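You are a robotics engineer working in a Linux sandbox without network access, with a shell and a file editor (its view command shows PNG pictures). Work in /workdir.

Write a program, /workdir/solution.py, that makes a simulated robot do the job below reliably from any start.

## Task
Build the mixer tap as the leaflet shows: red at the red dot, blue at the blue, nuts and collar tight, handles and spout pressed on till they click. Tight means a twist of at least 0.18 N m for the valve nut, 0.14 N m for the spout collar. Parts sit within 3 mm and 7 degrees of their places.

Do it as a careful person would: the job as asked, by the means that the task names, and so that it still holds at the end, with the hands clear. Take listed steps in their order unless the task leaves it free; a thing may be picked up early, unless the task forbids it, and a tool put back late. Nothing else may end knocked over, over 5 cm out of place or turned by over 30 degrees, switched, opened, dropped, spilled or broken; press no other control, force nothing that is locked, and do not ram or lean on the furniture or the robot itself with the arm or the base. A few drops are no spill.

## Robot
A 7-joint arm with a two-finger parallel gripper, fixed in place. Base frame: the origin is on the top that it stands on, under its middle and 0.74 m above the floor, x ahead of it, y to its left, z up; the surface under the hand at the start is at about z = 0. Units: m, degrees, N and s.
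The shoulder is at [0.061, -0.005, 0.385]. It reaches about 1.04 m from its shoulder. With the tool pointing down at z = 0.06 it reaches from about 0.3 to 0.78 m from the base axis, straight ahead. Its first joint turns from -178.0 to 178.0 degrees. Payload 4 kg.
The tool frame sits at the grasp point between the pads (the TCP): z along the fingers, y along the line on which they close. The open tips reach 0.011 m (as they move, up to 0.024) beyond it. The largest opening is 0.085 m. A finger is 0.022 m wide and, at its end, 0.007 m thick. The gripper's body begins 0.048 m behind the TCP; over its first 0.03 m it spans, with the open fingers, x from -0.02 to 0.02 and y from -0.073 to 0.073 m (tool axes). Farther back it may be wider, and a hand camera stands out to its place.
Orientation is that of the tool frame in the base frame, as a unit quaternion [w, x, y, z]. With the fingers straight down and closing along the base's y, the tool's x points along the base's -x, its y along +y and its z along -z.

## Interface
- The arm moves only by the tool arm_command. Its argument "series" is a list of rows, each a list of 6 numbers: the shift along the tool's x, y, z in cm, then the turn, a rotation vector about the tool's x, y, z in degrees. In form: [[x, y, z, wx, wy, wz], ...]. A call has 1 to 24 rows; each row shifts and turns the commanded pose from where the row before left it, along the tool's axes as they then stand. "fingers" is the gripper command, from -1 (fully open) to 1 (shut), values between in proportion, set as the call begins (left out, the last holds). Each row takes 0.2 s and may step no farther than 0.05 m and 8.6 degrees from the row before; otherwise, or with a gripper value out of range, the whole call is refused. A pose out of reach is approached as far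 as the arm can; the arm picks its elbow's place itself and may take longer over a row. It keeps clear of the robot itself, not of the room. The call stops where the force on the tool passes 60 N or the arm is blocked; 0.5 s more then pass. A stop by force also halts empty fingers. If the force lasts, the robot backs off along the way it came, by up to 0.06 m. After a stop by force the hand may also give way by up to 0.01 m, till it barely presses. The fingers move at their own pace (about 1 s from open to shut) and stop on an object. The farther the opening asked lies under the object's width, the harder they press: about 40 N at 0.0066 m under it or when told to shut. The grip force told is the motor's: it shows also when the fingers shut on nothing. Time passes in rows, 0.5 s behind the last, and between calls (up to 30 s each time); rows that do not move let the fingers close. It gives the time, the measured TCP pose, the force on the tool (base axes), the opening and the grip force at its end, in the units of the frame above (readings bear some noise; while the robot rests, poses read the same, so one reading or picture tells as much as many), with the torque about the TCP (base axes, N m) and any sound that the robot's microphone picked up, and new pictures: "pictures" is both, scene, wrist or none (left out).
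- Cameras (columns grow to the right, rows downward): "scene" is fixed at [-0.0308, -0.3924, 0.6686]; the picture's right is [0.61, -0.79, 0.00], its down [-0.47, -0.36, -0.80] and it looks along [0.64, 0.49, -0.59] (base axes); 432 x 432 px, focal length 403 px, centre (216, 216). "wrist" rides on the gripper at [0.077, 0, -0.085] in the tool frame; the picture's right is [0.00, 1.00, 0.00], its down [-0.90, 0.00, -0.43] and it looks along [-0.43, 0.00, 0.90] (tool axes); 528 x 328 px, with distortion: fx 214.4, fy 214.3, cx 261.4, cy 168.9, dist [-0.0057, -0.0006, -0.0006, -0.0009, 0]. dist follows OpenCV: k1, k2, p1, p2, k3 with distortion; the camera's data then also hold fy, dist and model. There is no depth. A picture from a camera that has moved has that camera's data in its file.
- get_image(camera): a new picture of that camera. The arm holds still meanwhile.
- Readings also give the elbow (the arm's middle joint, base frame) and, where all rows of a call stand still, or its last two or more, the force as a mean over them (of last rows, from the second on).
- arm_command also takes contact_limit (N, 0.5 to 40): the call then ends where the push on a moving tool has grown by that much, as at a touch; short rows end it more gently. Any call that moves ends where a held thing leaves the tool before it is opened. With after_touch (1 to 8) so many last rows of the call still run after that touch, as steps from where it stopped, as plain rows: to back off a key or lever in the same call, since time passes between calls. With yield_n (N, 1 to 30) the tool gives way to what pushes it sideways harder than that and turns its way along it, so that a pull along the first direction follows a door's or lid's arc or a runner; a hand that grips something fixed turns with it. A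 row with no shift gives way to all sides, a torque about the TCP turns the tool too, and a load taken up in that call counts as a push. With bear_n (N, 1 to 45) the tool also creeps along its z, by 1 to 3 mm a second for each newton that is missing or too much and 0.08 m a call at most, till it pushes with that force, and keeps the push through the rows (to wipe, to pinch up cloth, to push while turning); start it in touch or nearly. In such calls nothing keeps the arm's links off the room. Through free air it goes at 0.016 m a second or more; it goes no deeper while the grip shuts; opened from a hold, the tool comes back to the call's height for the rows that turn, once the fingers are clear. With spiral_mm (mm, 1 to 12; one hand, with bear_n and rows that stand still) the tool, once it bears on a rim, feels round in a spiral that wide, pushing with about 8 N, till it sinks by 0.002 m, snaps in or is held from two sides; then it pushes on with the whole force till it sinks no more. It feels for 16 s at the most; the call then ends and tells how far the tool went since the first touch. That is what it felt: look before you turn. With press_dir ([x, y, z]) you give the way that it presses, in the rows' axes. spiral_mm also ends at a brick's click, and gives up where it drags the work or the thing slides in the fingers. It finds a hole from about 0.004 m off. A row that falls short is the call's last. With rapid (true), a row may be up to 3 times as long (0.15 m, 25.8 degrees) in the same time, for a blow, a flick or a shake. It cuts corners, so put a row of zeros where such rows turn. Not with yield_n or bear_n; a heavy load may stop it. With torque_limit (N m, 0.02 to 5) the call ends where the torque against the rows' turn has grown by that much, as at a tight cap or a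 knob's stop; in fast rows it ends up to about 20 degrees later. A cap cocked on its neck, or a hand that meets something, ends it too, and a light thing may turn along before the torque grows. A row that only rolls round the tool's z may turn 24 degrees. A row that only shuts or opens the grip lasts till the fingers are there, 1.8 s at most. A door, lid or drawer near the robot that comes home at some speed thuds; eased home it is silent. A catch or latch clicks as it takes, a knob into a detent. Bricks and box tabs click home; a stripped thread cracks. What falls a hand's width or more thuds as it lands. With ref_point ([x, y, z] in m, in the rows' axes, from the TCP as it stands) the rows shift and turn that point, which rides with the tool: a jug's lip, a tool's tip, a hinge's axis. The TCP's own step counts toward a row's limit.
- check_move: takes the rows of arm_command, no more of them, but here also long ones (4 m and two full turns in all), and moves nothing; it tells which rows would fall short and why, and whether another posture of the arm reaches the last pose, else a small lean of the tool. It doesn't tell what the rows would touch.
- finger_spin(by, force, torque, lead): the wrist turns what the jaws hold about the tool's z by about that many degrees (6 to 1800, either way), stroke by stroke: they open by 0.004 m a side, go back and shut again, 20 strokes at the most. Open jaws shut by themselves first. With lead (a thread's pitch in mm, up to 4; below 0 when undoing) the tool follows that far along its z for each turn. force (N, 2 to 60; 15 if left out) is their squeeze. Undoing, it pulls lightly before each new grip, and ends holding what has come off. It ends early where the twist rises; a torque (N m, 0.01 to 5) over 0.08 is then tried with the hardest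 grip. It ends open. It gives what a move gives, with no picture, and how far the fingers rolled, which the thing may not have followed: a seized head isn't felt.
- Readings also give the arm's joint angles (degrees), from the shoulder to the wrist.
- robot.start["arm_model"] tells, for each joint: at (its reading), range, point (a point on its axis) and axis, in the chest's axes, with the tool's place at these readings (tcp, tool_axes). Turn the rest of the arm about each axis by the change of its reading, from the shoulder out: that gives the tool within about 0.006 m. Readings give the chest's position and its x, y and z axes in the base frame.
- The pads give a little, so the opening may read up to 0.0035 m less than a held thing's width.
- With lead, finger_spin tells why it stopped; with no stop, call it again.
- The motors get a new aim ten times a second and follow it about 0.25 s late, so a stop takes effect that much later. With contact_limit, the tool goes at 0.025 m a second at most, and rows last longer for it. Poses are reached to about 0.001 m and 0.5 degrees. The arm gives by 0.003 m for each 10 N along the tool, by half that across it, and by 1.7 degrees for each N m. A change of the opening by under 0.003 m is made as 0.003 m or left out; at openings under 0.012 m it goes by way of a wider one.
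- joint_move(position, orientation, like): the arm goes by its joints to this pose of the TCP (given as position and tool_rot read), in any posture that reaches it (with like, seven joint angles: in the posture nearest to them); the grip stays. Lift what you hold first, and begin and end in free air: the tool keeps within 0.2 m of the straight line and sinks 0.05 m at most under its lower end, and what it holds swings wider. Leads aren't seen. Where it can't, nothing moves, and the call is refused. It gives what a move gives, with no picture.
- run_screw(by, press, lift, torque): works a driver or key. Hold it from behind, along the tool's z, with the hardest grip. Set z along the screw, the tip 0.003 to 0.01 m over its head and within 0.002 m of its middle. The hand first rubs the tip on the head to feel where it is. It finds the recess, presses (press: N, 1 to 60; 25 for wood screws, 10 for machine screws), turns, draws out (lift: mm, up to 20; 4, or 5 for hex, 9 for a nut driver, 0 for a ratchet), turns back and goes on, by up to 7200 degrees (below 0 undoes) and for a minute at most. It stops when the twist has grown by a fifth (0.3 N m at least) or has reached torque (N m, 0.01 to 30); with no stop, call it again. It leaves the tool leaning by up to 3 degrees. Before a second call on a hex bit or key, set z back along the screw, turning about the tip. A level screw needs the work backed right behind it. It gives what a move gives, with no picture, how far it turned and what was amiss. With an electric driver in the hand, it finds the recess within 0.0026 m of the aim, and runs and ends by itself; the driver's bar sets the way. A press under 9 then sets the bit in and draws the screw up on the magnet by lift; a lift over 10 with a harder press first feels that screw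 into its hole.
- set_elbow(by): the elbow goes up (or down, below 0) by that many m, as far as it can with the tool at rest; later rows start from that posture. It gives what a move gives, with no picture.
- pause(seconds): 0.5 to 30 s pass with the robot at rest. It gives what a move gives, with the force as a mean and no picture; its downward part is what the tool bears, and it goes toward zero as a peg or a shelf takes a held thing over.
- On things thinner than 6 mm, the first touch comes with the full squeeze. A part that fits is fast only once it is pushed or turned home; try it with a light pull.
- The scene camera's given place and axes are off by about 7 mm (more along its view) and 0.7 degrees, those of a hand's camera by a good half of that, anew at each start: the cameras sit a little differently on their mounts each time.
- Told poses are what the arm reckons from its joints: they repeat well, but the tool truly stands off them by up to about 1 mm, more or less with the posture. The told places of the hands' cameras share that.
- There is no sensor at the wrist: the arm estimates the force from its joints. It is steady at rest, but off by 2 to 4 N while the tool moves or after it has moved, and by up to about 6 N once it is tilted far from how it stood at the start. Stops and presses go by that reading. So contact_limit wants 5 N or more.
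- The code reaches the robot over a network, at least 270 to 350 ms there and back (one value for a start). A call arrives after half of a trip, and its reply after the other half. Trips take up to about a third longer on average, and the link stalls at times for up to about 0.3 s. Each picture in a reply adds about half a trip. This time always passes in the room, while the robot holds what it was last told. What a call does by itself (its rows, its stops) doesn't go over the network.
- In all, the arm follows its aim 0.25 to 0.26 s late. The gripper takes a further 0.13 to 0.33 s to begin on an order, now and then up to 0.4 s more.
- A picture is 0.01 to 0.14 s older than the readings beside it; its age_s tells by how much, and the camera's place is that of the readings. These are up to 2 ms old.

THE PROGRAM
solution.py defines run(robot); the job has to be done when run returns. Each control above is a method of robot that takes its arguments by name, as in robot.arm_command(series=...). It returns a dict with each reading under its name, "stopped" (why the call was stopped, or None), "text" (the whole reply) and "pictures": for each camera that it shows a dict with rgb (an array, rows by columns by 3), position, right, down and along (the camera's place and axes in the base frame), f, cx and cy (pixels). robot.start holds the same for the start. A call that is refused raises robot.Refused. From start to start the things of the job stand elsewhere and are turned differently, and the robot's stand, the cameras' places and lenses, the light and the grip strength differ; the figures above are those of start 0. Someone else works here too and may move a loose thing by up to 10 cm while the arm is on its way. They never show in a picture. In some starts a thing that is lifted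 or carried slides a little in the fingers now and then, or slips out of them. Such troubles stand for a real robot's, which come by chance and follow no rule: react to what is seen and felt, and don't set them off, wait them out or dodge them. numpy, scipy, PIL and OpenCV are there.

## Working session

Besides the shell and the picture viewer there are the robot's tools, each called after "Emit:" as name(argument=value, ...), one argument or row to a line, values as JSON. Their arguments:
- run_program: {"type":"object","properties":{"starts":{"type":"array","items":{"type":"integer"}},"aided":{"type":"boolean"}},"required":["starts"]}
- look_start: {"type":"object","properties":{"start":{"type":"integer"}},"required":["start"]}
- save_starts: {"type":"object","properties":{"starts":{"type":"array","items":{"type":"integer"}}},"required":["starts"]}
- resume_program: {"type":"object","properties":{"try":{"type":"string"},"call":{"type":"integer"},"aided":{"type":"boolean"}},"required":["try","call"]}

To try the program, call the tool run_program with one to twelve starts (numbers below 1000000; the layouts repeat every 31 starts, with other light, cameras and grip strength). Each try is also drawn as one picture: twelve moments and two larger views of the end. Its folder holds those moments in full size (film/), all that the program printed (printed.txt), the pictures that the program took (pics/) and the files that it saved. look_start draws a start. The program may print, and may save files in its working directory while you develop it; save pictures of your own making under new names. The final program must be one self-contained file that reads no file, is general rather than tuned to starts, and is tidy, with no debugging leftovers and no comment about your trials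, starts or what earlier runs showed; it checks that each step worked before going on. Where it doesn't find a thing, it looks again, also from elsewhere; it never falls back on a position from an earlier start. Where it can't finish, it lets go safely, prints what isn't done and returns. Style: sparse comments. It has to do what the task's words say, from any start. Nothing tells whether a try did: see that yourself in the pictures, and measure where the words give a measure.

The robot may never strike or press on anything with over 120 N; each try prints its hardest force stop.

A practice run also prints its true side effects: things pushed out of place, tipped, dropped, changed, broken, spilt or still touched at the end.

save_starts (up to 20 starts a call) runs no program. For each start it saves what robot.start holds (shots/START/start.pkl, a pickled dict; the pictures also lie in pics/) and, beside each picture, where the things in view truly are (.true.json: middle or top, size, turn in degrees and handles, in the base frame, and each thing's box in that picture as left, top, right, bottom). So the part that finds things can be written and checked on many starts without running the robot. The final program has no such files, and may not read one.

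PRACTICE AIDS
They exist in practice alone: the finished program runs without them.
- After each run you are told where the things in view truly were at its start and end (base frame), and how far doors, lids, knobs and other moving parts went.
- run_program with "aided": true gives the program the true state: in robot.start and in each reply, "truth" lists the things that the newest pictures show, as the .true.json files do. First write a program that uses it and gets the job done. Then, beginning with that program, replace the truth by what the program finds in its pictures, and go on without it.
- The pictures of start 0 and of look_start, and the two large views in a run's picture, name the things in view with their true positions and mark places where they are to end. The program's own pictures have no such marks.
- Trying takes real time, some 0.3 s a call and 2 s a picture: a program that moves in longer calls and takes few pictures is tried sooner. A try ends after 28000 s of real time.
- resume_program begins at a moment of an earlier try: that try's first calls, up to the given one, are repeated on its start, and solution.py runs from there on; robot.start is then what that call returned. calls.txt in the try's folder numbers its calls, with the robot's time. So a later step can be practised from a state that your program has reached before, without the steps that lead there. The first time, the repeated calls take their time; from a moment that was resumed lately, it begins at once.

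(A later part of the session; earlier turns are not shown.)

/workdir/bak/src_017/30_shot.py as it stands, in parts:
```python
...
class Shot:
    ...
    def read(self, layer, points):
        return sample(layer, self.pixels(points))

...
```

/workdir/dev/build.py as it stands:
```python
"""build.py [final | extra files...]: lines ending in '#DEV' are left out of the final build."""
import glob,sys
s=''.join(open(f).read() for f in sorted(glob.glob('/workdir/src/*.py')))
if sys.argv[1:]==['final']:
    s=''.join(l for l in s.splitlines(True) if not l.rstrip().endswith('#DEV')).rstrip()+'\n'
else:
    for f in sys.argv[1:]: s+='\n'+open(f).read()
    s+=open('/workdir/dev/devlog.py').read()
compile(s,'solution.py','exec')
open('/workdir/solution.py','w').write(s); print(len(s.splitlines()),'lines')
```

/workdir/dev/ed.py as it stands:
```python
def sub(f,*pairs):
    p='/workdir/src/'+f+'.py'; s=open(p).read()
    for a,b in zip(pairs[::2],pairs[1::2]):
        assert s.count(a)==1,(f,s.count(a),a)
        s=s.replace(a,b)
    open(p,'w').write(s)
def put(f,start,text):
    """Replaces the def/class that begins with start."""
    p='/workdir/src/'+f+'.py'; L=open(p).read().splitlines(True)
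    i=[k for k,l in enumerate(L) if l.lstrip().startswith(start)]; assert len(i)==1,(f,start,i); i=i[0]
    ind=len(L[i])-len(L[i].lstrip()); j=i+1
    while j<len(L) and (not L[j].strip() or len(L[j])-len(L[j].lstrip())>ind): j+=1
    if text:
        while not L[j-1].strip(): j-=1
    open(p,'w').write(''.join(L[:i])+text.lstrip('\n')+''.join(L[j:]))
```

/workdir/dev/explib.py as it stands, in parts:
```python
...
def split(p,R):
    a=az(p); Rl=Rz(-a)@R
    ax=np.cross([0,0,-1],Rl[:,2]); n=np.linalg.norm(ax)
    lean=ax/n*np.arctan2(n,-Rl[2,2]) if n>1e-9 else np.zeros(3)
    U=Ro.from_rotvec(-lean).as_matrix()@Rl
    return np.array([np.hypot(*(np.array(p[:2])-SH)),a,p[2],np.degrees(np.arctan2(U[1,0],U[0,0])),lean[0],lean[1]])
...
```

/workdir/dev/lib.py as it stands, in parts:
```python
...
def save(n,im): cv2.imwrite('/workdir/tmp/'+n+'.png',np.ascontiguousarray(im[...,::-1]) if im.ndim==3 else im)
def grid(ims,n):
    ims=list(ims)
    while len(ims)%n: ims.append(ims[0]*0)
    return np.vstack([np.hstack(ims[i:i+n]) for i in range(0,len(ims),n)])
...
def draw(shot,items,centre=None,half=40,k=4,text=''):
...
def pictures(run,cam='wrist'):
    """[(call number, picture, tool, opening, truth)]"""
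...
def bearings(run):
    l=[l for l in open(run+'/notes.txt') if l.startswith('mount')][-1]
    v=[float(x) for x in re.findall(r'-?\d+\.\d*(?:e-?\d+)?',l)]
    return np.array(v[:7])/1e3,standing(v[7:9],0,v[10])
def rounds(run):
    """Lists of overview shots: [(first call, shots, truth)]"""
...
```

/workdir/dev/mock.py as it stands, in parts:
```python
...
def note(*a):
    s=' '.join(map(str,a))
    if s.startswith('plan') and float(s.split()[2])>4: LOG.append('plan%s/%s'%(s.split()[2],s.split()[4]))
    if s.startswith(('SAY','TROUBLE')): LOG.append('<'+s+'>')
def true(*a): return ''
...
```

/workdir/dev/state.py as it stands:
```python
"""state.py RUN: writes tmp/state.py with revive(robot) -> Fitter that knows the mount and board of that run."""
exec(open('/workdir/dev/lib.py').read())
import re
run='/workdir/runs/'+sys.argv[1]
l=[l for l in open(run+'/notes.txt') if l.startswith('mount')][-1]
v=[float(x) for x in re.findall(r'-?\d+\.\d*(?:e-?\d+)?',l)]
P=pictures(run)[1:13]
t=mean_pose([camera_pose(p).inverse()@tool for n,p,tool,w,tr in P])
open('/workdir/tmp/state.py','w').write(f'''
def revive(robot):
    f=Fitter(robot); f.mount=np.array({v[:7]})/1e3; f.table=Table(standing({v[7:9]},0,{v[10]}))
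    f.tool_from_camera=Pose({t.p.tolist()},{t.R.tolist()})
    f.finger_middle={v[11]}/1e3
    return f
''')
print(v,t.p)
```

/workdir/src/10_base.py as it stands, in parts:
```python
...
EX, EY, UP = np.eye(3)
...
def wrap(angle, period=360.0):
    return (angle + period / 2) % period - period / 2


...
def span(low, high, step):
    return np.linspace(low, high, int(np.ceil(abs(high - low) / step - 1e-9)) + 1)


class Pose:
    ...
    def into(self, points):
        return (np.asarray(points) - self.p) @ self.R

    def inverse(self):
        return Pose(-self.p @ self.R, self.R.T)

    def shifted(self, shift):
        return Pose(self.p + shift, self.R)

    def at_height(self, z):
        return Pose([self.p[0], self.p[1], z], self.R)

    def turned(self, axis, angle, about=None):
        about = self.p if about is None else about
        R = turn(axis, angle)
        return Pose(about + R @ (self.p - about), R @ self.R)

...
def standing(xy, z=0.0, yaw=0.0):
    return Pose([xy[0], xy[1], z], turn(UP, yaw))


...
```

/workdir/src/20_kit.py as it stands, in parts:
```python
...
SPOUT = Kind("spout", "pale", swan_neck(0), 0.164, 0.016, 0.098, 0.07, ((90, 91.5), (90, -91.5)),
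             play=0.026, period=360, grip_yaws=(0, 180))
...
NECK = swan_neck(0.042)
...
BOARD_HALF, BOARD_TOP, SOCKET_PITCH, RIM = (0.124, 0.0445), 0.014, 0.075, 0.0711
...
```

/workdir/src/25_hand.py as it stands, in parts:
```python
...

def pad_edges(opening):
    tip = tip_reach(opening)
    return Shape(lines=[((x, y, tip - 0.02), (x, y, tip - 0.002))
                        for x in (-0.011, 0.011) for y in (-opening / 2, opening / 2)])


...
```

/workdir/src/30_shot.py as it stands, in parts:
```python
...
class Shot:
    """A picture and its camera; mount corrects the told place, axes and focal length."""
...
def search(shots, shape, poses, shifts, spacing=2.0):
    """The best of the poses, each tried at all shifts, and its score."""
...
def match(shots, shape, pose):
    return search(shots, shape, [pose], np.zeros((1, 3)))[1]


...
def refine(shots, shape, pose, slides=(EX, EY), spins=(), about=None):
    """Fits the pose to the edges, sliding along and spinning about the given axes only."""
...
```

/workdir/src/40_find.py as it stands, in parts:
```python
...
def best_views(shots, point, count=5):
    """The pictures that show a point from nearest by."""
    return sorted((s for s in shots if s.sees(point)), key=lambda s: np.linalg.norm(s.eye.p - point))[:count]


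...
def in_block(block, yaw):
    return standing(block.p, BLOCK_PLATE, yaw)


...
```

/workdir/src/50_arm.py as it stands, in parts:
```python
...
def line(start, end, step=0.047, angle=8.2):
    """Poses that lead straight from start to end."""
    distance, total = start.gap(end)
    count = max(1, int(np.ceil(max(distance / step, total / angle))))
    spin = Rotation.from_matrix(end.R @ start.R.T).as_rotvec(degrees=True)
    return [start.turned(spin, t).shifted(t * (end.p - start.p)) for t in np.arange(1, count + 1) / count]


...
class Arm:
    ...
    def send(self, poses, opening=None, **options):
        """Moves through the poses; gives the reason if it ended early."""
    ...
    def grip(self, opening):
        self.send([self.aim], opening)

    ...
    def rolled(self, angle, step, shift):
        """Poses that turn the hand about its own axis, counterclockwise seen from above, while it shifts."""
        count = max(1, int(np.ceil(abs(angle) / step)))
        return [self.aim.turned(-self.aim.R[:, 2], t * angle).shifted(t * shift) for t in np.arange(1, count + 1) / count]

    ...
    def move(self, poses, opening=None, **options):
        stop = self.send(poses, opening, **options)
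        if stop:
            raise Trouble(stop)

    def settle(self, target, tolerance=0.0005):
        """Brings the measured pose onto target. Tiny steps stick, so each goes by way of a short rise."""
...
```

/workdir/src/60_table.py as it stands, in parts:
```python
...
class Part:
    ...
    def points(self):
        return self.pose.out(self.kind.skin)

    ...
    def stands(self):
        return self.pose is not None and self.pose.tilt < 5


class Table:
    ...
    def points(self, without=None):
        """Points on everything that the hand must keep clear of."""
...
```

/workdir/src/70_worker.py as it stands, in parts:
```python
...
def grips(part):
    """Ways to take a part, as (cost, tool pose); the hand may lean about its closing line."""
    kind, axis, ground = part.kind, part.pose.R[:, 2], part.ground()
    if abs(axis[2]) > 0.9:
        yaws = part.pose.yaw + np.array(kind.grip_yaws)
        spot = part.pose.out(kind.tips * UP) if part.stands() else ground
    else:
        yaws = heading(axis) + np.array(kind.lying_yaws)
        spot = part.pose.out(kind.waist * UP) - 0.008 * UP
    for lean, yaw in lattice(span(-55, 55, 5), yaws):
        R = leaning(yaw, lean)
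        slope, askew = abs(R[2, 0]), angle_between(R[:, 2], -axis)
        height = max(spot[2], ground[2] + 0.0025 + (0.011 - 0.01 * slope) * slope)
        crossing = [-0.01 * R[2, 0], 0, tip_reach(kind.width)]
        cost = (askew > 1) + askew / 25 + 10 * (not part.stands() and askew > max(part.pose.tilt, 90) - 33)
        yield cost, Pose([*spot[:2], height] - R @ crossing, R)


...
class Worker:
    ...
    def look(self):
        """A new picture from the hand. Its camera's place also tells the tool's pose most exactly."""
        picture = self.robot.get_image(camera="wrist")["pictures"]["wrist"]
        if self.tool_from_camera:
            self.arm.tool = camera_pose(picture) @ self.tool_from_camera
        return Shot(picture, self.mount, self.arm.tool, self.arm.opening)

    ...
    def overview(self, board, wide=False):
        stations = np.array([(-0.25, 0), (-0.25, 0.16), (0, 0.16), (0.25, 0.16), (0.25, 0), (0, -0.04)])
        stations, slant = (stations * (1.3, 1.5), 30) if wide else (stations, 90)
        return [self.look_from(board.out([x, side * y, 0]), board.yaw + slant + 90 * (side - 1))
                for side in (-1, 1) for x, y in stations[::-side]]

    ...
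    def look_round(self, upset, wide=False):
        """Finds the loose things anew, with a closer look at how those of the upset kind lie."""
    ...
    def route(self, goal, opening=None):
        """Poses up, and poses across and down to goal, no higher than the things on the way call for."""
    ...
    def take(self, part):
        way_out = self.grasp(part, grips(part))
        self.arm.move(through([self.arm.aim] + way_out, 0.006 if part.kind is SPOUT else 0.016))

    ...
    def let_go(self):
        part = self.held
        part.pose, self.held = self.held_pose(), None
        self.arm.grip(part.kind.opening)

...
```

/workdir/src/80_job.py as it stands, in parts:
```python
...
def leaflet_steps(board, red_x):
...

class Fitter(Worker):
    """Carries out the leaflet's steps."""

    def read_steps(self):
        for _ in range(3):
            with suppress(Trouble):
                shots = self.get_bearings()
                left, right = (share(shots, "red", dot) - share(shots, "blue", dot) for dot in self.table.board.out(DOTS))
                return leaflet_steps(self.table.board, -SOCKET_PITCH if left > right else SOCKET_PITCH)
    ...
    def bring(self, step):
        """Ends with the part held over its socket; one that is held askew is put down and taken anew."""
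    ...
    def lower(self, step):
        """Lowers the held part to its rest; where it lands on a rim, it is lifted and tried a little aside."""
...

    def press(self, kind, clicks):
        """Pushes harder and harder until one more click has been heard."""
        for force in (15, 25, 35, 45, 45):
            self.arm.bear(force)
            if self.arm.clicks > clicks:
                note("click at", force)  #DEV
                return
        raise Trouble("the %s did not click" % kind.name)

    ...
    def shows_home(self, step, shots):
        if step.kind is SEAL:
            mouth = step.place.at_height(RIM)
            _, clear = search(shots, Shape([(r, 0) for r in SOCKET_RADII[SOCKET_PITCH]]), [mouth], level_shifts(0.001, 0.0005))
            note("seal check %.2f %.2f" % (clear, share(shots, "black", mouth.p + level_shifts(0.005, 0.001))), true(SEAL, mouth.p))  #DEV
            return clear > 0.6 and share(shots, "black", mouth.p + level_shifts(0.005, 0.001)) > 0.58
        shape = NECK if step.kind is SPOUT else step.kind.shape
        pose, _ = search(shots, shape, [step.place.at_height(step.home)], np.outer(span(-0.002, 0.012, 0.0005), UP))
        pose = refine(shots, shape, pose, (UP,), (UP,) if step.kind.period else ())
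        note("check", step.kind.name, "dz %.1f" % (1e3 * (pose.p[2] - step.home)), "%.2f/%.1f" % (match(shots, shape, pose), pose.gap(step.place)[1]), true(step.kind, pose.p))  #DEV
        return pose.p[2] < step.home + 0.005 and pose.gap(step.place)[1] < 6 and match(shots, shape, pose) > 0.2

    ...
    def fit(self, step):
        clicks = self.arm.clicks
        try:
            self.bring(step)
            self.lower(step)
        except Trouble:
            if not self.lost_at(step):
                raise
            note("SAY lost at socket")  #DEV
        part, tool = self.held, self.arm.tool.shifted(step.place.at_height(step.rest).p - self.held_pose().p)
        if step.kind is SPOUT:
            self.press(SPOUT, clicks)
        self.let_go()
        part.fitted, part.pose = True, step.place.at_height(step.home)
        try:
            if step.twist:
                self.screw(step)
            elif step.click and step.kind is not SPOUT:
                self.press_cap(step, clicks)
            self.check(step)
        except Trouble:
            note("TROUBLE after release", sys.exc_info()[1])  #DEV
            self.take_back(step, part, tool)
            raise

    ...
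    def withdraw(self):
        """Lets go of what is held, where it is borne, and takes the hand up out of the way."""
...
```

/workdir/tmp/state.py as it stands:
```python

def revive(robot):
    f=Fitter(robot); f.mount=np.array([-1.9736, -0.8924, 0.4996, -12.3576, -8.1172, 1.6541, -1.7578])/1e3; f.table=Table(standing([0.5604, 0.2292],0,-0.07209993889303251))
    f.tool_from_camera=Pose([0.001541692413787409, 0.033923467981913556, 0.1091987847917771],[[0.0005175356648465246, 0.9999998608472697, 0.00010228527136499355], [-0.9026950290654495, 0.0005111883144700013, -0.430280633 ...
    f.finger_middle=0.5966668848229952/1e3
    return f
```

```bash
cd /workdir && awk '/^STEP collar/{p=1} p' runs/025_start53/notes.txt | grep -v "get_i" | head -11 | cut -c1-220; grep "^sight spout" runs/025_start53/notes.txt | cut -c1-150; cat > tmp/t.py <<'E'
exec(open('/workdir/dev/lib.py').read())
mount,board,R=rounds('025_start21')
sh=[Shot(p,mount,tl,w) for n,p,tl,w,tr in R[1]]
c=np.array([0.5,0.09,0.01])
v=best_views(sh,c,3)
ims=[draw(s,[],c,90,2.4) for s in v]
run='/workdir/runs/025_start53'; mount,board=bearings(run)
n0=[int(l.split()[0][1:]) for l in open(run+'/notes.txt') if 'stopped in row 4: the force' in l and 'contact=8' in l][0]
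P=[x for x in pictures(run) if n0-4<x[0]<n0+4]
for n,p,t,w,tr in P[:2]: ims.append(draw(Shot(p,mount,t,w),[],np.array([0.7,0.355,0.1]),150,1.44))
save('a',grid(ims,3))
E
python tmp/t.py
```

```text
STEP collar 0
SAY swing -50.0 0.072 0.005 0.000 lean 30
  #420 check series=14  every row is in reach
plan cost 1.2 gap 14.0 [  0.7465  28.4868   0.1275 -16.9881  -8.7652 -28.691 ] [0.   0.   0.06]
  #421 arm_c series=2 766.8 [0.5607,0.2289,0.1743] [0.2,-1.2,-0.5] 0.0363 0.1 tz -0.05 j[23,46,-2,82,2,52,-6] 
  #422 arm_c series=11 fingers=0.012 770.2 [0.7243,0.3574,0.2219] [0.7,-1.2,0.8] 0.0422 0.1 tz 0.07 j[22,63,-20,40,20,65,65] 
sight spout [0.7251 0.3583 0.006 ] [1.3518 0.7014 0.    ] -169 0.41 TRUE [0.678, 0.35] yaw -78.0 tilt 1 z [0.006, 0.173]
  #424 arm_c series=14 774.8 [0.7179,0.3572,0.1879] [1.0,-1.8,1.4] 0.0422 0.0 tz 0.1 j[37,54,9,70,6,28,-26] 
  #425 arm_c series=4 contact=8 778.7 [0.7174,0.3565,0.134] [1.8,-1.1,1.4] 0.0422 0.0 tz 0.14 j[38,59,11,72,6,22,-28] stopped in row 4: the force on the tool changed by as much as was asked; the commanded pose now lies o
  #426 arm_c series=1 fingers=0.012 779.7 [0.7174,0.3567,0.134] [1.8,-1.1,1.4] 0.0422 0.0 tz 0.14 j[38,59,11,72,6,22,-28] 
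  #427 arm_c series=3 781.1 [0.7171,0.3561,0.1867] [2.4,-1.7,1.0] 0.0422 0.1 tz 0.17 j[38,54,10,71,6,28,-28] 
sight spout [0.7251 0.3583 0.006 ] [1.3518 0.7014 0.    ] -169 0.41 TRUE [0.678, 0.35] yaw -78.0 tilt 1 z [0.006, 0.173]
sight spout [0.7247 0.3585 0.006 ] [1.3241 0.7428 0.    ] -168 0.42 TRUE [0.678, 0.349] yaw -78.0 tilt 1 z [0.006, 0.173]
sight spout [0.7249 0.3587 0.006 ] [1.5774 0.705  0.    ] -168 0.41 TRUE [0.678, 0.349] yaw -78.0 tilt 1 z [0.006, 0.173]
sight spout [0.7249 0.3587 0.006 ] [1.4954 0.8225 0.    ] -168 0.39 TRUE [0.678, 0.349] yaw -78.0 tilt 1 z [0.006, 0.173]
sight spout [0.7249 0.3581 0.006 ] [1.7029 0.3876 0.    ] -168 0.38 TRUE [0.678, 0.349] yaw -78.0 tilt 1 z [0.006, 0.173]
sight spout [0.726  0.3572 0.006 ] [ 1.1334 -0.9887  0.    ] 142 0.42 TRUE [0.688, 0.386] yaw -127.0 tilt 1 z [0.006, 0.172]
sight spout [0.7258 0.3578 0.006 ] [0.7159 1.0595 0.    ] 142 0.44 TRUE [0.688, 0.386] yaw -127.0 tilt 1 z [0.006, 0.173]
sight spout [0.7261 0.3573 0.006 ] [1.0617 0.6775 0.    ] 143 0.45 TRUE [0.687, 0.385] yaw -126.0 tilt 1 z [0.006, 0.172]
```

View /workdir/tmp/a.png

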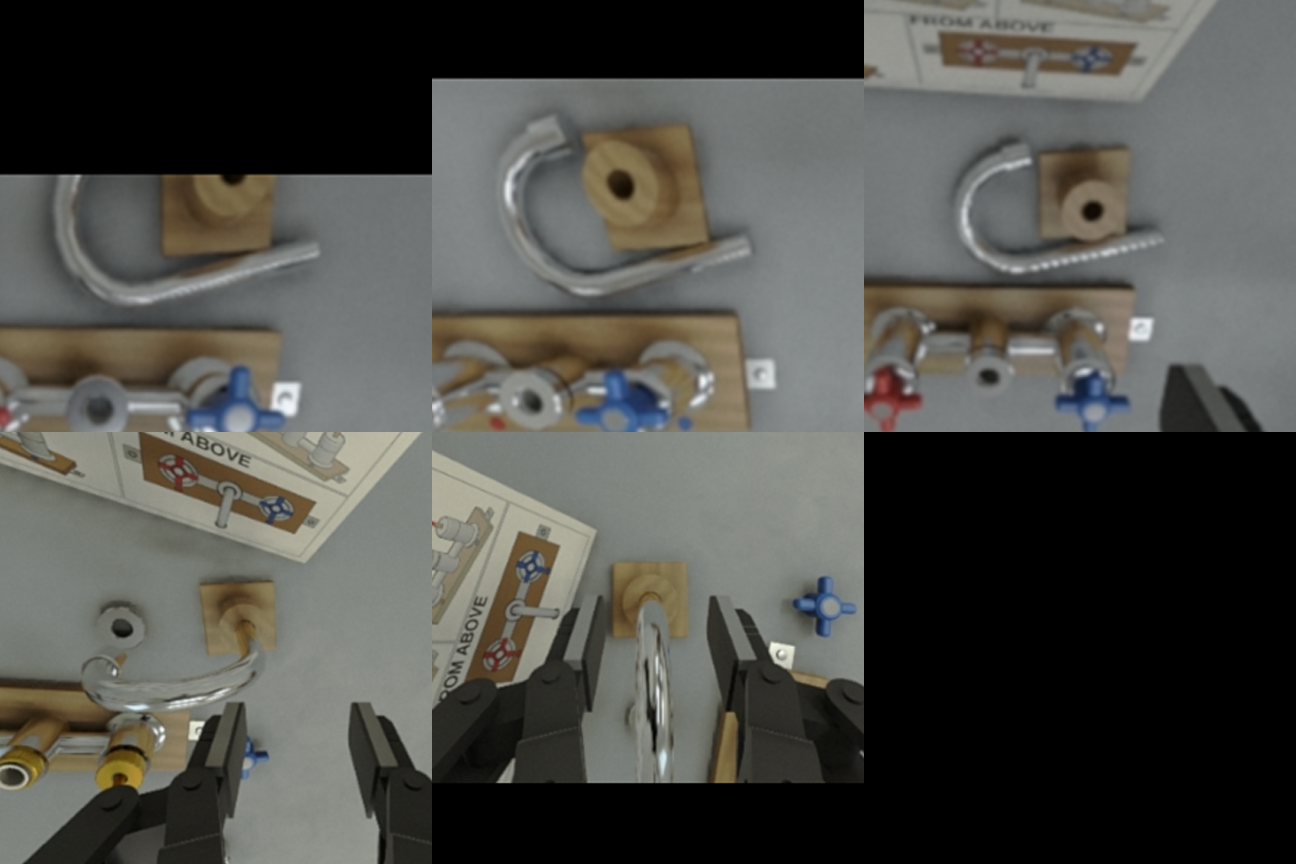

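```bash
cd /workdir && cat > tmp/t.py <<'E'
exec(open('/workdir/dev/lib.py').read())
ims=[]
for r in ('58','23','48','46','53'):
    run='/workdir/runs/025_start'+r; mount,board=bearings(run)
    sh=[Shot(p,mount,t,w) for n,p,t,w,tr in pictures(run)[-2:]]
    home=(board@standing((0,0),0,-90)).at_height(0.047)
    print(r,[[round(100*match([s],NECK,home.turned(UP,a))) for a in range(-6,7)] for s in sh])
    p,_=search(sh,NECK,[home.turned(UP,a) for a in range(-12,13)],np.outer(span(-0.002,0.012,0.001),UP)); p=refine(sh,NECK,p,(UP,),(UP,)); print(wrap(p.yaw-home.yaw),p.p[2])
    if r in('58','23'): ims+=[draw(s,[(NECK,p)],k=1.2) for s in sh]
save('a',grid(ims,2))
E
python tmp/t.py; tail -14 runs/025_start58/notes.txt | cut -c1-170
```

```text
58 [[50, 57, 71, 75, 62, 58, 59, 55, 49, 50, 48, 47, 41], [31, 35, 41, 36, 30, 30, 28, 23, 25, 23, 23, 23, 23]]
-3.5725637204583336 0.04623389829798414
23 [[49, 54, 52, 57, 66, 69, 74, 78, 67, 60, 52, 47, 47], [25, 25, 27, 30, 31, 39, 43, 42, 34, 34, 29, 24, 24]]
0.6415364295708059 0.046597877902035754
48 [[47, 57, 61, 67, 76, 81, 68, 59, 55, 48, 48, 45, 45], [25, 27, 32, 31, 38, 44, 39, 33, 30, 26, 21, 25, 23]]
-1.2933968812557453 0.04593533107977582
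46 [[19, 16, 25, 32, 23, 27, 48, 43, 26, 21, 26, 11, 5], [18, 20, 19, 22, 27, 32, 35, 31, 25, 25, 23, 19, 19]]
0.597215417114711 0.0454782517264601
53 [[26, 26, 25, 30, 29, 45, 59, 51, 42, 39, 39, 40, 36], [22, 24, 27, 26, 29, 33, 34, 29, 25, 24, 17, 19, 18]]
-0.39318962783539746 0.047147528384827025
  #593 arm_c series=3 1007.6 [0.4596,0.2294,0.227] [0.9,-0.5,0.5] 0.016 35.5 tz -0.1 j[16,34,-21,98,15,50,46] 
  #594 arm_c series=22 contact=5 1012.7 [0.4597,0.23,0.1692] [-1.3,1.1,1.2] 0.016 35.6 tz -0.05 j[18,39,-18,102,18,41,44] stopped in row 22: the force on the tool changed
lowered -0.5 [ 0.6871 -0.4422] aimed [0. 0.] True
  #595 arm_c series=8 bear_n=15 press_d=[0.0025586666234232785, -0.0062712510527643504, 0.999977062054597] 1015.1 [0.4608,0.2304,0.1686] [-3.3,0.0,15.3] 0.016 35.9 tz -0.
  #596 arm_c series=8 bear_n=25 press_d=[0.002820818037230797, -0.005661641876144081, 0.9999799941983174] 1017.5 [0.46,0.2331,0.1676] [-4.5,0.6,25.8] 0.016 35.6 tz -0.07 
click at 25
  #597 arm_c series=1 fingers=0.012 1019.6 [0.4599,0.2331,0.1675] [1.7,-0.6,0.1] 0.042 0.0 tz -0.05 j[18,40,-18,101,18,42,43] 
  #598 arm_c series=4 1021.2 [0.4604,0.2291,0.2382] [2.0,-1.4,-0.5] 0.042 0.1 tz 0.12 j[16,33,-22,98,15,51,47] 
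  #599 get_i camera=wrist  
  #600 arm_c series=12 1024.9 [0.4598,0.2324,0.2608] [0.2,-1.1,-0.2] 0.042 0.1 tz 0.02 j[31,29,1,96,-1,55,-29] 
  #601 get_i camera=wrist  
check spout dz -1.1 0.44/0.7 TRUE [0.457, 0.184] yaw -3.0 tilt 0 z [0.047, 0.211]
  #602 arm_c series=2 1026.6 [0.4597,0.233,0.31] [-0.5,0.1,1.7] 0.042 0.0 tz -0.01 j[31,26,1,91,-1,63,-29] 
cpu 54
```

View /workdir/tmp/a.png

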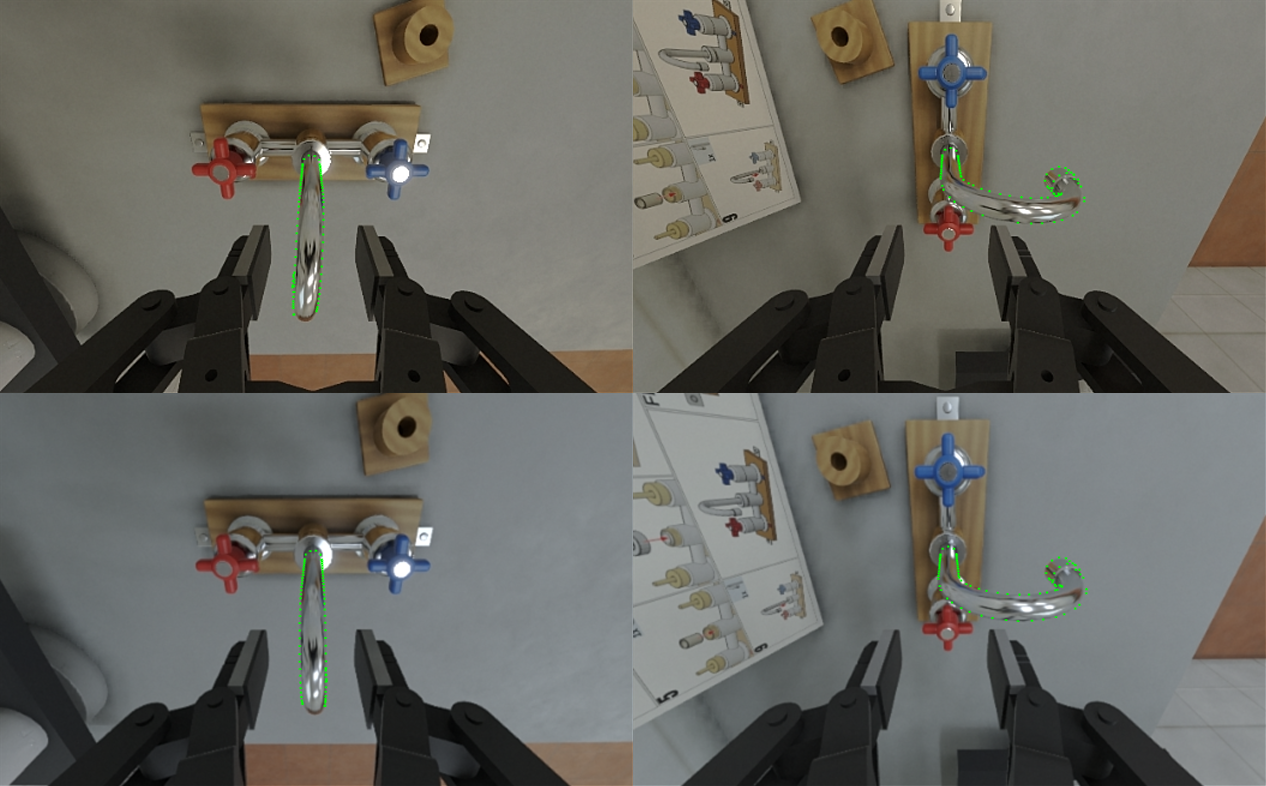

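```bash
cd /workdir && awk '/^STEP spout/{p=1} p' runs/025_start58/notes.txt | head -3 | cut -c1-100; python dev/state.py 025_start58 >/dev/null && cat > tmp/exp.py <<'E'
def run(robot):
    f=revive(robot); steps=leaflet_steps(f.table.board,-SOCKET_PITCH); arm=f.arm
    for s in steps[:-1]:
        p=[p for p in f.table.parts if p.kind is s.kind and not p.fitted][0]; p.fitted,p.pose=True,s.place.at_height(s.home)
    f.look_round(SPOUT); s=steps[-1]
    f.bring(s); f.lower(s); tool=arm.tool; f.press(SPOUT,0); f.let_go()
    for a in (8,-5):
        arm.settle(tool); arm.grip(0.004)
        for p in arm.rolled(a,2,0*UP): arm.send([p])
        arm.grip(0.042); arm.move(line(arm.aim,arm.aim.shifted(0.07*UP))); f.look(); note('SAY',a,true(SPOUT,tool.p))
        arm.move(line(arm.aim,tool))
    f.withdraw()
E
python dev/build.py tmp/state.py tmp/exp.py
```

```text
STEP spout 0
  #582 check series=14  every row is in reach
plan cost 1.3 gap 14.0 [  0.6092  33.7031   0.1282 -35.3185   0.      -0.    ] [0.   0.   0.06]
1742 lines
```

Emit:
resume_program(
  try="025_start58",
  call=580,
  aided=true,
)

```text
start 58: the program ran to its end; ended at 1092 s after 62 calls; force stops 0; side effects: none; picture: runs/026_start58/film.png
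truly, at the start (base frame, m): seat seal middle [0.227, 0.314, 0.007], turned -174.0 degrees; red cartridge middle [0.701, 0.336, 0.027], turned 159.0 degrees; valve shroud middle [0.316, 0.389, 0.014], turned -81.0 degrees; seat seal middle [0.792, 0.231, 0.007], turned 117.0 degrees; blue cartridge middle [0.335, 0.097, 0.027], turned -39.0 degrees; valve shroud middle [0.602, 0.059, 0.014], turned 19.0 degrees; spout bush middle [0.332, 0.159, 0.014], turned 63.0 degrees; valve nut middle [0.164, 0.074, 0.007], turned -149.0 degrees; red tap handle middle [0.19, 0.231, 0.014], turned -126.0 degrees; valve nut middle [0.676, 0.263, 0.007], turned -166.0 degrees; blue tap handle middle [0.696, 0.397, 0.014], turned 96.0 degrees; spout collar middle [0.32, 0.317, 0.007], turned -75.0 degrees; swan spout middle [0.522, 0.323, 0.089], turned -71.0 degrees; spout block middle [0.566, 0.338, 0.024], turned 19.0 degrees
truly, at the end (base frame, m): valve shroud middle [0.386, 0.23, 0.074], turned -101.0 degrees; valve shroud middle [0.535, 0.23, 0.074], turned 39.0 degrees; red tap handle middle [0.385, 0.23, 0.104], turned -90.0 degrees; blue tap handle middle [0.534, 0.23, 0.104], turned 90.0 degrees; spout collar middle [0.46, 0.23, 0.071], turned -105.0 degrees; swan spout middle [0.459, 0.184, 0.129], turned -1.0 degrees; spout block middle [0.566, 0.337, 0.024], turned 18.0 degrees; leaflet middle [0.575, 0.544, 0.133], turned 1.0 degrees
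```

```bash
cd /workdir && awk '/^click/{p=1} p' runs/026_start58/notes.txt | cut -c1-140 | head -30
```

```text
click at 25
  #40 arm_c series=1 fingers=0.012 1064.2 [0.4599,0.2322,0.1665] [3.1,0.0,2.7] 0.042 0.0 tz 0.0 j[30,38,0,102,0,40,60] 
  #41 arm_c series=3 1065.6 [0.4607,0.2267,0.1575] [2.0,-1.4,1.6] 0.042 0.1 tz -0.02 j[29,39,0,103,0,38,60] 
  #42 arm_c series=3 1067.0 [0.4607,0.2296,0.168] [0.4,-1.4,0.4] 0.042 0.0 tz 0.11 j[29,38,-1,102,0,40,61] 
  #43 arm_c series=1 fingers=0.906 1068.8 [0.4601,0.2294,0.1681] [-0.5,-1.7,0.9] 0.016 36.1 tz 0.11 j[29,38,-1,102,0,40,61] 
  #44 arm_c series=1 1069.8 [0.46,0.2296,0.1681] [-0.5,-1.2,-0.1] 0.016 36.2 tz -0.2 j[29,38,-1,102,0,40,62] 
  #45 arm_c series=1 1070.9 [0.4599,0.2298,0.1681] [0.5,1.4,0.4] 0.016 35.7 tz -0.27 j[29,38,-1,103,1,39,63] 
  #46 arm_c series=1 1071.9 [0.4599,0.23,0.1682] [-3.2,0.8,1.5] 0.016 35.9 tz -0.38 j[28,38,-2,103,2,39,64] 
  #47 arm_c series=1 1072.9 [0.4597,0.2303,0.1682] [-3.1,1.2,0.9] 0.016 36.0 tz -0.38 j[28,37,-2,103,2,39,65] 
  #48 arm_c series=1 fingers=0.012 1074.9 [0.4596,0.2303,0.1681] [2.5,-0.9,0.0] 0.042 0.1 tz 0.03 j[28,37,-2,103,2,38,65] 
  #49 arm_c series=2 1076.3 [0.4607,0.2299,0.2388] [-0.3,-0.9,0.4] 0.042 0.0 tz -0.05 j[27,31,-4,98,2,51,66] 
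  #50 get_i camera=wrist  
SAY 8 TRUE [0.459, 0.184] yaw -1.0 tilt 0 z [0.047, 0.211]
  #51 arm_c series=2 1078.0 [0.4609,0.2269,0.1569] [2.1,0.0,1.2] 0.042 0.1 tz -0.11 j[28,39,-2,103,1,38,59] 
  #52 arm_c series=3 1079.4 [0.4601,0.2293,0.1688] [0.3,-1.6,-0.4] 0.042 0.0 tz 0.1 j[28,38,-2,102,1,40,59] 
  #53 arm_c series=3 1080.9 [0.4607,0.2299,0.1677] [2.4,0.9,0.7] 0.042 0.1 tz 0.07 j[28,38,-2,102,1,40,59] 
  #54 arm_c series=1 fingers=0.906 1082.7 [0.4599,0.23,0.1677] [1.1,0.0,0.9] 0.016 35.5 tz 0.07 j[28,38,-2,102,1,40,59] 
  #55 arm_c series=1 1083.7 [0.46,0.2299,0.1677] [-0.3,0.7,1.2] 0.016 35.9 tz 0.42 j[28,38,-2,102,1,40,58] 
  #56 arm_c series=1 1084.7 [0.46,0.2301,0.1677] [-0.9,0.9,2.2] 0.016 35.7 tz 0.34 j[29,38,-1,102,1,40,57] 
  #57 arm_c series=1 1085.7 [0.4601,0.2303,0.1677] [1.1,-0.9,1.1] 0.016 36.1 tz 0.37 j[29,38,-1,102,0,40,56] 
  #58 arm_c series=1 fingers=0.012 1087.3 [0.46,0.2303,0.1677] [1.1,-1.3,0.0] 0.042 0.1 tz 0.07 j[30,38,0,102,0,40,55] 
  #59 arm_c series=2 1088.7 [0.46,0.2298,0.2379] [1.8,-1.5,-0.6] 0.042 0.0 tz 0.06 j[30,31,1,98,0,50,56] 
  #60 get_i camera=wrist  
SAY -5 TRUE [0.459, 0.184] yaw -1.0 tilt 0 z [0.047, 0.211]
  #61 arm_c series=2 1090.4 [0.4612,0.2264,0.1575] [2.5,0.5,0.4] 0.042 0.0 tz -0.05 j[28,39,-1,103,1,38,60] 
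  #62 arm_c series=4 1092.1 [0.4606,0.2271,0.2992] [2.9,-1.2,-0.5] 0.042 0.0 tz 0.08 j[29,26,0,94,0,60,60] 
cpu 5
```

```bash
cd /workdir && cat > tmp/e.py <<'E'
exec(open('/workdir/dev/ed.py').read())
sub('80_job','''        shape = NECK if step.kind is SPOUT else step.kind.shape
        pose, _ = search(shots, shape, [step.place.at_height(step.home)], np.outer(span(-0.002, 0.012, 0.0005), UP))
        pose = refine(shots, shape, pose, (UP,), (UP,) if step.kind.period else ())
''','''        pose, score = fit_at_home(shots, step)
''','(match(shots, shape, pose), pose.gap','(score, pose.gap','< 6 and match(shots, shape, pose) > 0.2','< 6 and score > 0.2',
'''class Fitter(Worker):''','''def fit_at_home(shots, step):
    """The height and turn in which a part shows on its socket, and its score."""
    shape = NECK if step.kind is SPOUT else step.kind.shape
    poses = [step.place.at_height(step.home).turned(UP, a) for a in (span(-20, 20, 1) if step.kind.period else [0])]
    pose, _ = search(shots, shape, poses, np.outer(span(-0.002, 0.012, 0.0005), UP))
    pose = refine(shots, shape, pose, (UP,), (UP,) if step.kind.period else ())
    return pose, match(shots, shape, pose)


class Fitter(Worker):''','''    def press(self, kind, clicks):''','''    def true_up(self, step, clicks):
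        """Lets go of a seated part to see how it is turned, and corrects that before a click locks it."""
        arm, kind = self.arm, step.kind
        for _ in range(3):
            grip = arm.tool
            arm.grip(kind.opening)
            arm.move(line(arm.aim, arm.aim.shifted(0.07 * UP), 0.022))
            pose, score = fit_at_home([self.look()], step)
            arm.aim, error = arm.tool, wrap(step.place.yaw - pose.yaw)
            note("SAY yaw %.1f %.2f" % (error, score), true(kind, pose.p)[-40:-20])  #DEV
            arm.move(line(arm.aim, grip, 0.022))
            arm.settle(grip, 0.0008)
            arm.grip(kind.width - kind.squeeze)
            if abs(error) < 1.5 or score < 0.3 or arm.clicks > clicks:
                return
            arm.move([arm.aim.turned(UP, a, step.place.p) for a in span(0, error, 4)])

    def press(self, kind, clicks):''','''            self.press(SPOUT, clicks)
''','''            self.true_up(step, clicks)
            self.press(SPOUT, clicks)
''')
sub('70_worker','''        yield cost, Pose([*spot[:2], height] - R @ crossing, R)
''','''        tools = (Pose([*spot[:2], height + lift] - R @ crossing, R) for lift in span(0, 0.021 * part.stands(), 0.003))
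        for tool in tools:
            if not in_palm(tool.into(part.points())):
                yield cost, tool
                break
''')
sub('25_hand','''def pad_edges(''','''def in_palm(points):
    return ((np.abs(points[:, 0]) < 0.022) & (np.abs(points[:, 1]) < 0.07) & (points[:, 2] < -0.045)).any()


def pad_edges(''')
E
python tmp/e.py; python dev/mock.py 22 | cut -c1-300; cat > tmp/exp.py <<'E'
def run(robot):
    f=revive(robot); steps=leaflet_steps(f.table.board,-SOCKET_PITCH); arm=f.arm; rng=np.random.default_rng()
    for s in steps[:-1]:
        p=[p for p in f.table.parts if p.kind is s.kind and not p.fitted][0]; p.fitted,p.pose=True,s.place.at_height(s.home)
    t=f.table; t.block=standing((0.5668,0.338),0,17); t.spout.pose=in_block(t.block,178); t.leaflet=standing((0.5747,0.4468),0,1)
    s=steps[-1]; f.take(t.spout)
    way=sum(f.route(s.place.at_height(s.entry+0.008)@f.in_hand.inverse()),[])
    k=int(rng.random()**1.5*(len(way)-3)); note('SAY row',k,len(way))
    if k<3: arm.move(arm.rolled(rng.uniform(-60,100),8,0*UP)); arm.grip(0.042)
    else: arm.move(way[:k]); arm.send(way[k:k+3],0.042)
    f.held=None; arm.aim=arm.tool; arm.send([arm.aim]*8); arm.send(line(arm.aim,arm.aim.at_height(0.31)))
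    f.overview(t.board); note('SAY',true(SPOUT,t.block.p))
E
python dev/build.py tmp/state.py tmp/exp.py
```

```text
1775 linesTraceback (most recent call last):
  File "/workdir/dev/mock.py", line 71, in <module>
    try: f.fit(step)
         ~~~~~^^^^^^
  File "/workdir/src/80_job.py", line 292, in fit
    self.true_up(step, clicks)
    ~~~~~~~~~~~~^^^^^^^^^^^^^^
  File "/workdir/src/80_job.py", line 208, in true_up
    pose, score = fit_at_home([self.look()], step)
                  ~~~~~~~~~~~^^^^^^^^^^^^^^^^^^^^^
  File "/workdir/src/80_job.py", line 48, in fit_at_home
    pose, _ = search(shots, shape, poses, np.outer(span(-0.002, 0.012, 0.0005), UP))
              ~~~~~~^^^^^^^^^^^^^^^^^^^^^^^^^^^^^^^^^^^^^^^^^^^^^^^^^^^^^^^^^^^^^^^^
  File "/workdir/src/30_shot.py", line 107, in search
    agree, seen = np.sum([edge_scores(s, shape, pose, shifts, spacing) for s in shots], axis=0)
                          ~~~~~~~~~~~^^^^^^^^^^^^^^^^^^^^^^^^^^^^^^^^^
  File "/workdir/src/30_shot.py", line 96, in edge_scores
    points, tangents = shape.outline(pose.into(shot.eye.p), spacing * shot.pixel_size(pose.p))
                                               ^^^^^^^^
AttributeError: 'NoneType' object has no attribute 'eye'
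```

Emit:
resume_program(
  try="025_start58",
  call=580,
  aided=true,
)

```text
start 58: the program ran to its end; ended at 1049 s after 37 calls; force stops 0; side effects: none; picture: runs/027_start58/film.png
truly, at the start (base frame, m): seat seal middle [0.227, 0.314, 0.007], turned -174.0 degrees; red cartridge middle [0.701, 0.336, 0.027], turned 159.0 degrees; valve shroud middle [0.316, 0.389, 0.014], turned -81.0 degrees; seat seal middle [0.792, 0.231, 0.007], turned 117.0 degrees; blue cartridge middle [0.335, 0.097, 0.027], turned -39.0 degrees; valve shroud middle [0.602, 0.059, 0.014], turned 19.0 degrees; spout bush middle [0.332, 0.159, 0.014], turned 63.0 degrees; valve nut middle [0.164, 0.074, 0.007], turned -149.0 degrees; red tap handle middle [0.19, 0.231, 0.014], turned -126.0 degrees; valve nut middle [0.676, 0.263, 0.007], turned -166.0 degrees; blue tap handle middle [0.696, 0.397, 0.014], turned 96.0 degrees; spout collar middle [0.32, 0.317, 0.007], turned -75.0 degrees; swan spout middle [0.522, 0.323, 0.089], turned -71.0 degrees; spout block middle [0.566, 0.338, 0.024], turned 19.0 degrees
truly, at the end (base frame, m): valve shroud middle [0.386, 0.23, 0.074], turned -97.0 degrees; valve shroud middle [0.535, 0.23, 0.074], turned 39.0 degrees; spout bush middle [0.46, 0.231, 0.061], turned 16.0 degrees; red tap handle middle [0.385, 0.23, 0.104], turned -90.0 degrees; blue tap handle middle [0.534, 0.23, 0.104], turned 90.0 degrees; spout collar middle [0.46, 0.23, 0.071], turned -105.0 degrees; swan spout middle [0.455, 0.257, 0.036], turned -97.0 degrees
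```

Emit:
resume_program(
  try="025_start58",
  call=580,
  aided=true,
)

```text
start 58: the program ran to its end; ended at 1046 s after 37 calls; force stops 0; side effects: none; picture: runs/028_start58/film.png
truly, at the start (base frame, m): seat seal middle [0.227, 0.314, 0.007], turned -174.0 degrees; red cartridge middle [0.701, 0.336, 0.027], turned 159.0 degrees; valve shroud middle [0.316, 0.389, 0.014], turned -81.0 degrees; seat seal middle [0.792, 0.231, 0.007], turned 117.0 degrees; blue cartridge middle [0.335, 0.097, 0.027], turned -39.0 degrees; valve shroud middle [0.602, 0.059, 0.014], turned 19.0 degrees; spout bush middle [0.332, 0.159, 0.014], turned 63.0 degrees; valve nut middle [0.164, 0.074, 0.007], turned -149.0 degrees; red tap handle middle [0.19, 0.231, 0.014], turned -126.0 degrees; valve nut middle [0.676, 0.263, 0.007], turned -166.0 degrees; blue tap handle middle [0.696, 0.397, 0.014], turned 96.0 degrees; spout collar middle [0.32, 0.317, 0.007], turned -75.0 degrees; swan spout middle [0.522, 0.323, 0.089], turned -71.0 degrees; spout block middle [0.566, 0.338, 0.024], turned 19.0 degrees
truly, at the end (base frame, m): valve shroud middle [0.386, 0.23, 0.074], turned -101.0 degrees; valve shroud middle [0.535, 0.23, 0.074], turned 39.0 degrees; spout bush middle [0.46, 0.231, 0.061], turned 16.0 degrees; red tap handle middle [0.385, 0.23, 0.104], turned -90.0 degrees; blue tap handle middle [0.534, 0.23, 0.104], turned 90.0 degrees; spout collar middle [0.46, 0.23, 0.071], turned -105.0 degrees; swan spout middle [0.573, 0.334, 0.02], turned -90.0 degrees
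```

Emit:
resume_program(
  try="025_start58",
  call=580,
  aided=true,
)

```text
start 58: the program ran to its end; ended at 1046 s after 37 calls; force stops 0; side effects: none; picture: runs/029_start58/film.png
truly, at the start (base frame, m): seat seal middle [0.227, 0.314, 0.007], turned -174.0 degrees; red cartridge middle [0.701, 0.336, 0.027], turned 159.0 degrees; valve shroud middle [0.316, 0.389, 0.014], turned -81.0 degrees; seat seal middle [0.792, 0.231, 0.007], turned 117.0 degrees; blue cartridge middle [0.335, 0.097, 0.027], turned -39.0 degrees; valve shroud middle [0.602, 0.059, 0.014], turned 19.0 degrees; spout bush middle [0.332, 0.159, 0.014], turned 63.0 degrees; valve nut middle [0.164, 0.074, 0.007], turned -149.0 degrees; red tap handle middle [0.19, 0.231, 0.014], turned -126.0 degrees; valve nut middle [0.676, 0.263, 0.007], turned -166.0 degrees; blue tap handle middle [0.696, 0.397, 0.014], turned 96.0 degrees; spout collar middle [0.32, 0.317, 0.007], turned -75.0 degrees; swan spout middle [0.522, 0.323, 0.089], turned -71.0 degrees; spout block middle [0.566, 0.338, 0.024], turned 19.0 degrees
truly, at the end (base frame, m): valve shroud middle [0.386, 0.23, 0.074], turned -101.0 degrees; valve shroud middle [0.535, 0.23, 0.074], turned 39.0 degrees; spout bush middle [0.46, 0.231, 0.061], turned 16.0 degrees; red tap handle middle [0.385, 0.23, 0.104], turned -90.0 degrees; blue tap handle middle [0.534, 0.23, 0.104], turned 90.0 degrees; spout collar middle [0.46, 0.23, 0.071], turned -105.0 degrees; swan spout middle [0.184, 0.244, 0.009], turned -87.0 degrees
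```

Emit:
resume_program(
  try="025_start58",
  call=580,
  aided=true,
)

```text
start 58: the program ran to its end; ended at 1050 s after 37 calls; force stops 0; side effects: none; picture: runs/030_start58/film.png
truly, at the start (base frame, m): seat seal middle [0.227, 0.314, 0.007], turned -174.0 degrees; red cartridge middle [0.701, 0.336, 0.027], turned 159.0 degrees; valve shroud middle [0.316, 0.389, 0.014], turned -81.0 degrees; seat seal middle [0.792, 0.231, 0.007], turned 117.0 degrees; blue cartridge middle [0.335, 0.097, 0.027], turned -39.0 degrees; valve shroud middle [0.602, 0.059, 0.014], turned 19.0 degrees; spout bush middle [0.332, 0.159, 0.014], turned 63.0 degrees; valve nut middle [0.164, 0.074, 0.007], turned -149.0 degrees; red tap handle middle [0.19, 0.231, 0.014], turned -126.0 degrees; valve nut middle [0.676, 0.263, 0.007], turned -166.0 degrees; blue tap handle middle [0.696, 0.397, 0.014], turned 96.0 degrees; spout collar middle [0.32, 0.317, 0.007], turned -75.0 degrees; swan spout middle [0.522, 0.323, 0.089], turned -71.0 degrees; spout block middle [0.566, 0.338, 0.024], turned 19.0 degrees
truly, at the end (base frame, m): valve shroud middle [0.386, 0.23, 0.074], turned -101.0 degrees; valve shroud middle [0.535, 0.23, 0.074], turned 39.0 degrees; spout bush middle [0.46, 0.231, 0.061], turned 16.0 degrees; red tap handle middle [0.385, 0.23, 0.104], turned -90.0 degrees; blue tap handle middle [0.534, 0.23, 0.104], turned 90.0 degrees; spout collar middle [0.46, 0.23, 0.071], turned -105.0 degrees; swan spout middle [0.489, -0.136, 0.009], turned 26.0 degrees
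```

Emit:
resume_program(
  try="025_start58",
  call=580,
  aided=true,
)

```text
start 58: the program ran to its end; ended at 1047 s after 37 calls; force stops 0; side effects: none; picture: runs/031_start58/film.png
truly, at the start (base frame, m): seat seal middle [0.227, 0.314, 0.007], turned -174.0 degrees; red cartridge middle [0.701, 0.336, 0.027], turned 159.0 degrees; valve shroud middle [0.316, 0.389, 0.014], turned -81.0 degrees; seat seal middle [0.792, 0.231, 0.007], turned 117.0 degrees; blue cartridge middle [0.335, 0.097, 0.027], turned -39.0 degrees; valve shroud middle [0.602, 0.059, 0.014], turned 19.0 degrees; spout bush middle [0.332, 0.159, 0.014], turned 63.0 degrees; valve nut middle [0.164, 0.074, 0.007], turned -149.0 degrees; red tap handle middle [0.19, 0.231, 0.014], turned -126.0 degrees; valve nut middle [0.676, 0.263, 0.007], turned -166.0 degrees; blue tap handle middle [0.696, 0.397, 0.014], turned 96.0 degrees; spout collar middle [0.32, 0.317, 0.007], turned -75.0 degrees; swan spout middle [0.522, 0.323, 0.089], turned -71.0 degrees; spout block middle [0.566, 0.338, 0.024], turned 19.0 degrees
truly, at the end (base frame, m): valve shroud middle [0.386, 0.23, 0.074], turned -101.0 degrees; valve shroud middle [0.535, 0.23, 0.074], turned 39.0 degrees; spout bush middle [0.46, 0.231, 0.061], turned 16.0 degrees; red tap handle middle [0.385, 0.23, 0.104], turned -90.0 degrees; blue tap handle middle [0.534, 0.23, 0.104], turned 90.0 degrees; spout collar middle [0.46, 0.23, 0.071], turned -105.0 degrees; swan spout middle [0.201, 0.403, 0.009], turned -107.0 degrees
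```

Emit:
resume_program(
  try="025_start58",
  call=580,
  aided=true,
)

```text
start 58: the program ran to its end; ended at 1048 s after 37 calls; force stops 0; side effects: none; picture: runs/032_start58/film.png
truly, at the start (base frame, m): seat seal middle [0.227, 0.314, 0.007], turned -174.0 degrees; red cartridge middle [0.701, 0.336, 0.027], turned 159.0 degrees; valve shroud middle [0.316, 0.389, 0.014], turned -81.0 degrees; seat seal middle [0.792, 0.231, 0.007], turned 117.0 degrees; blue cartridge middle [0.335, 0.097, 0.027], turned -39.0 degrees; valve shroud middle [0.602, 0.059, 0.014], turned 19.0 degrees; spout bush middle [0.332, 0.159, 0.014], turned 63.0 degrees; valve nut middle [0.164, 0.074, 0.007], turned -149.0 degrees; red tap handle middle [0.19, 0.231, 0.014], turned -126.0 degrees; valve nut middle [0.676, 0.263, 0.007], turned -166.0 degrees; blue tap handle middle [0.696, 0.397, 0.014], turned 96.0 degrees; spout collar middle [0.32, 0.317, 0.007], turned -75.0 degrees; swan spout middle [0.522, 0.323, 0.089], turned -71.0 degrees; spout block middle [0.566, 0.338, 0.024], turned 19.0 degrees
truly, at the end (base frame, m): valve shroud middle [0.386, 0.23, 0.074], turned -101.0 degrees; valve shroud middle [0.535, 0.23, 0.074], turned 39.0 degrees; spout bush middle [0.46, 0.231, 0.061], turned 16.0 degrees; red tap handle middle [0.385, 0.23, 0.104], turned -90.0 degrees; blue tap handle middle [0.534, 0.23, 0.104], turned 90.0 degrees; spout collar middle [0.46, 0.23, 0.071], turned -105.0 degrees; swan spout middle [0.897, 0.4, 0.009], turned 73.0 degrees
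```

Emit:
resume_program(
  try="025_start58",
  call=580,
  aided=true,
)

```text
start 58: the program ran to its end; ended at 1051 s after 37 calls; force stops 0; side effects: none; picture: runs/033_start58/film.png
truly, at the start (base frame, m): seat seal middle [0.227, 0.314, 0.007], turned -174.0 degrees; red cartridge middle [0.701, 0.336, 0.027], turned 159.0 degrees; valve shroud middle [0.316, 0.389, 0.014], turned -81.0 degrees; seat seal middle [0.792, 0.231, 0.007], turned 117.0 degrees; blue cartridge middle [0.335, 0.097, 0.027], turned -39.0 degrees; valve shroud middle [0.602, 0.059, 0.014], turned 19.0 degrees; spout bush middle [0.332, 0.159, 0.014], turned 63.0 degrees; valve nut middle [0.164, 0.074, 0.007], turned -149.0 degrees; red tap handle middle [0.19, 0.231, 0.014], turned -126.0 degrees; valve nut middle [0.676, 0.263, 0.007], turned -166.0 degrees; blue tap handle middle [0.696, 0.397, 0.014], turned 96.0 degrees; spout collar middle [0.32, 0.317, 0.007], turned -75.0 degrees; swan spout middle [0.522, 0.323, 0.089], turned -71.0 degrees; spout block middle [0.566, 0.338, 0.024], turned 19.0 degrees
truly, at the end (base frame, m): valve shroud middle [0.386, 0.23, 0.074], turned -101.0 degrees; valve shroud middle [0.535, 0.23, 0.074], turned 39.0 degrees; spout bush middle [0.46, 0.231, 0.061], turned 16.0 degrees; red tap handle middle [0.385, 0.23, 0.104], turned -90.0 degrees; blue tap handle middle [0.534, 0.23, 0.104], turned 90.0 degrees; spout collar middle [0.46, 0.23, 0.071], turned -105.0 degrees; swan spout middle [0.195, -0.028, 0.009], turned -34.0 degrees
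```

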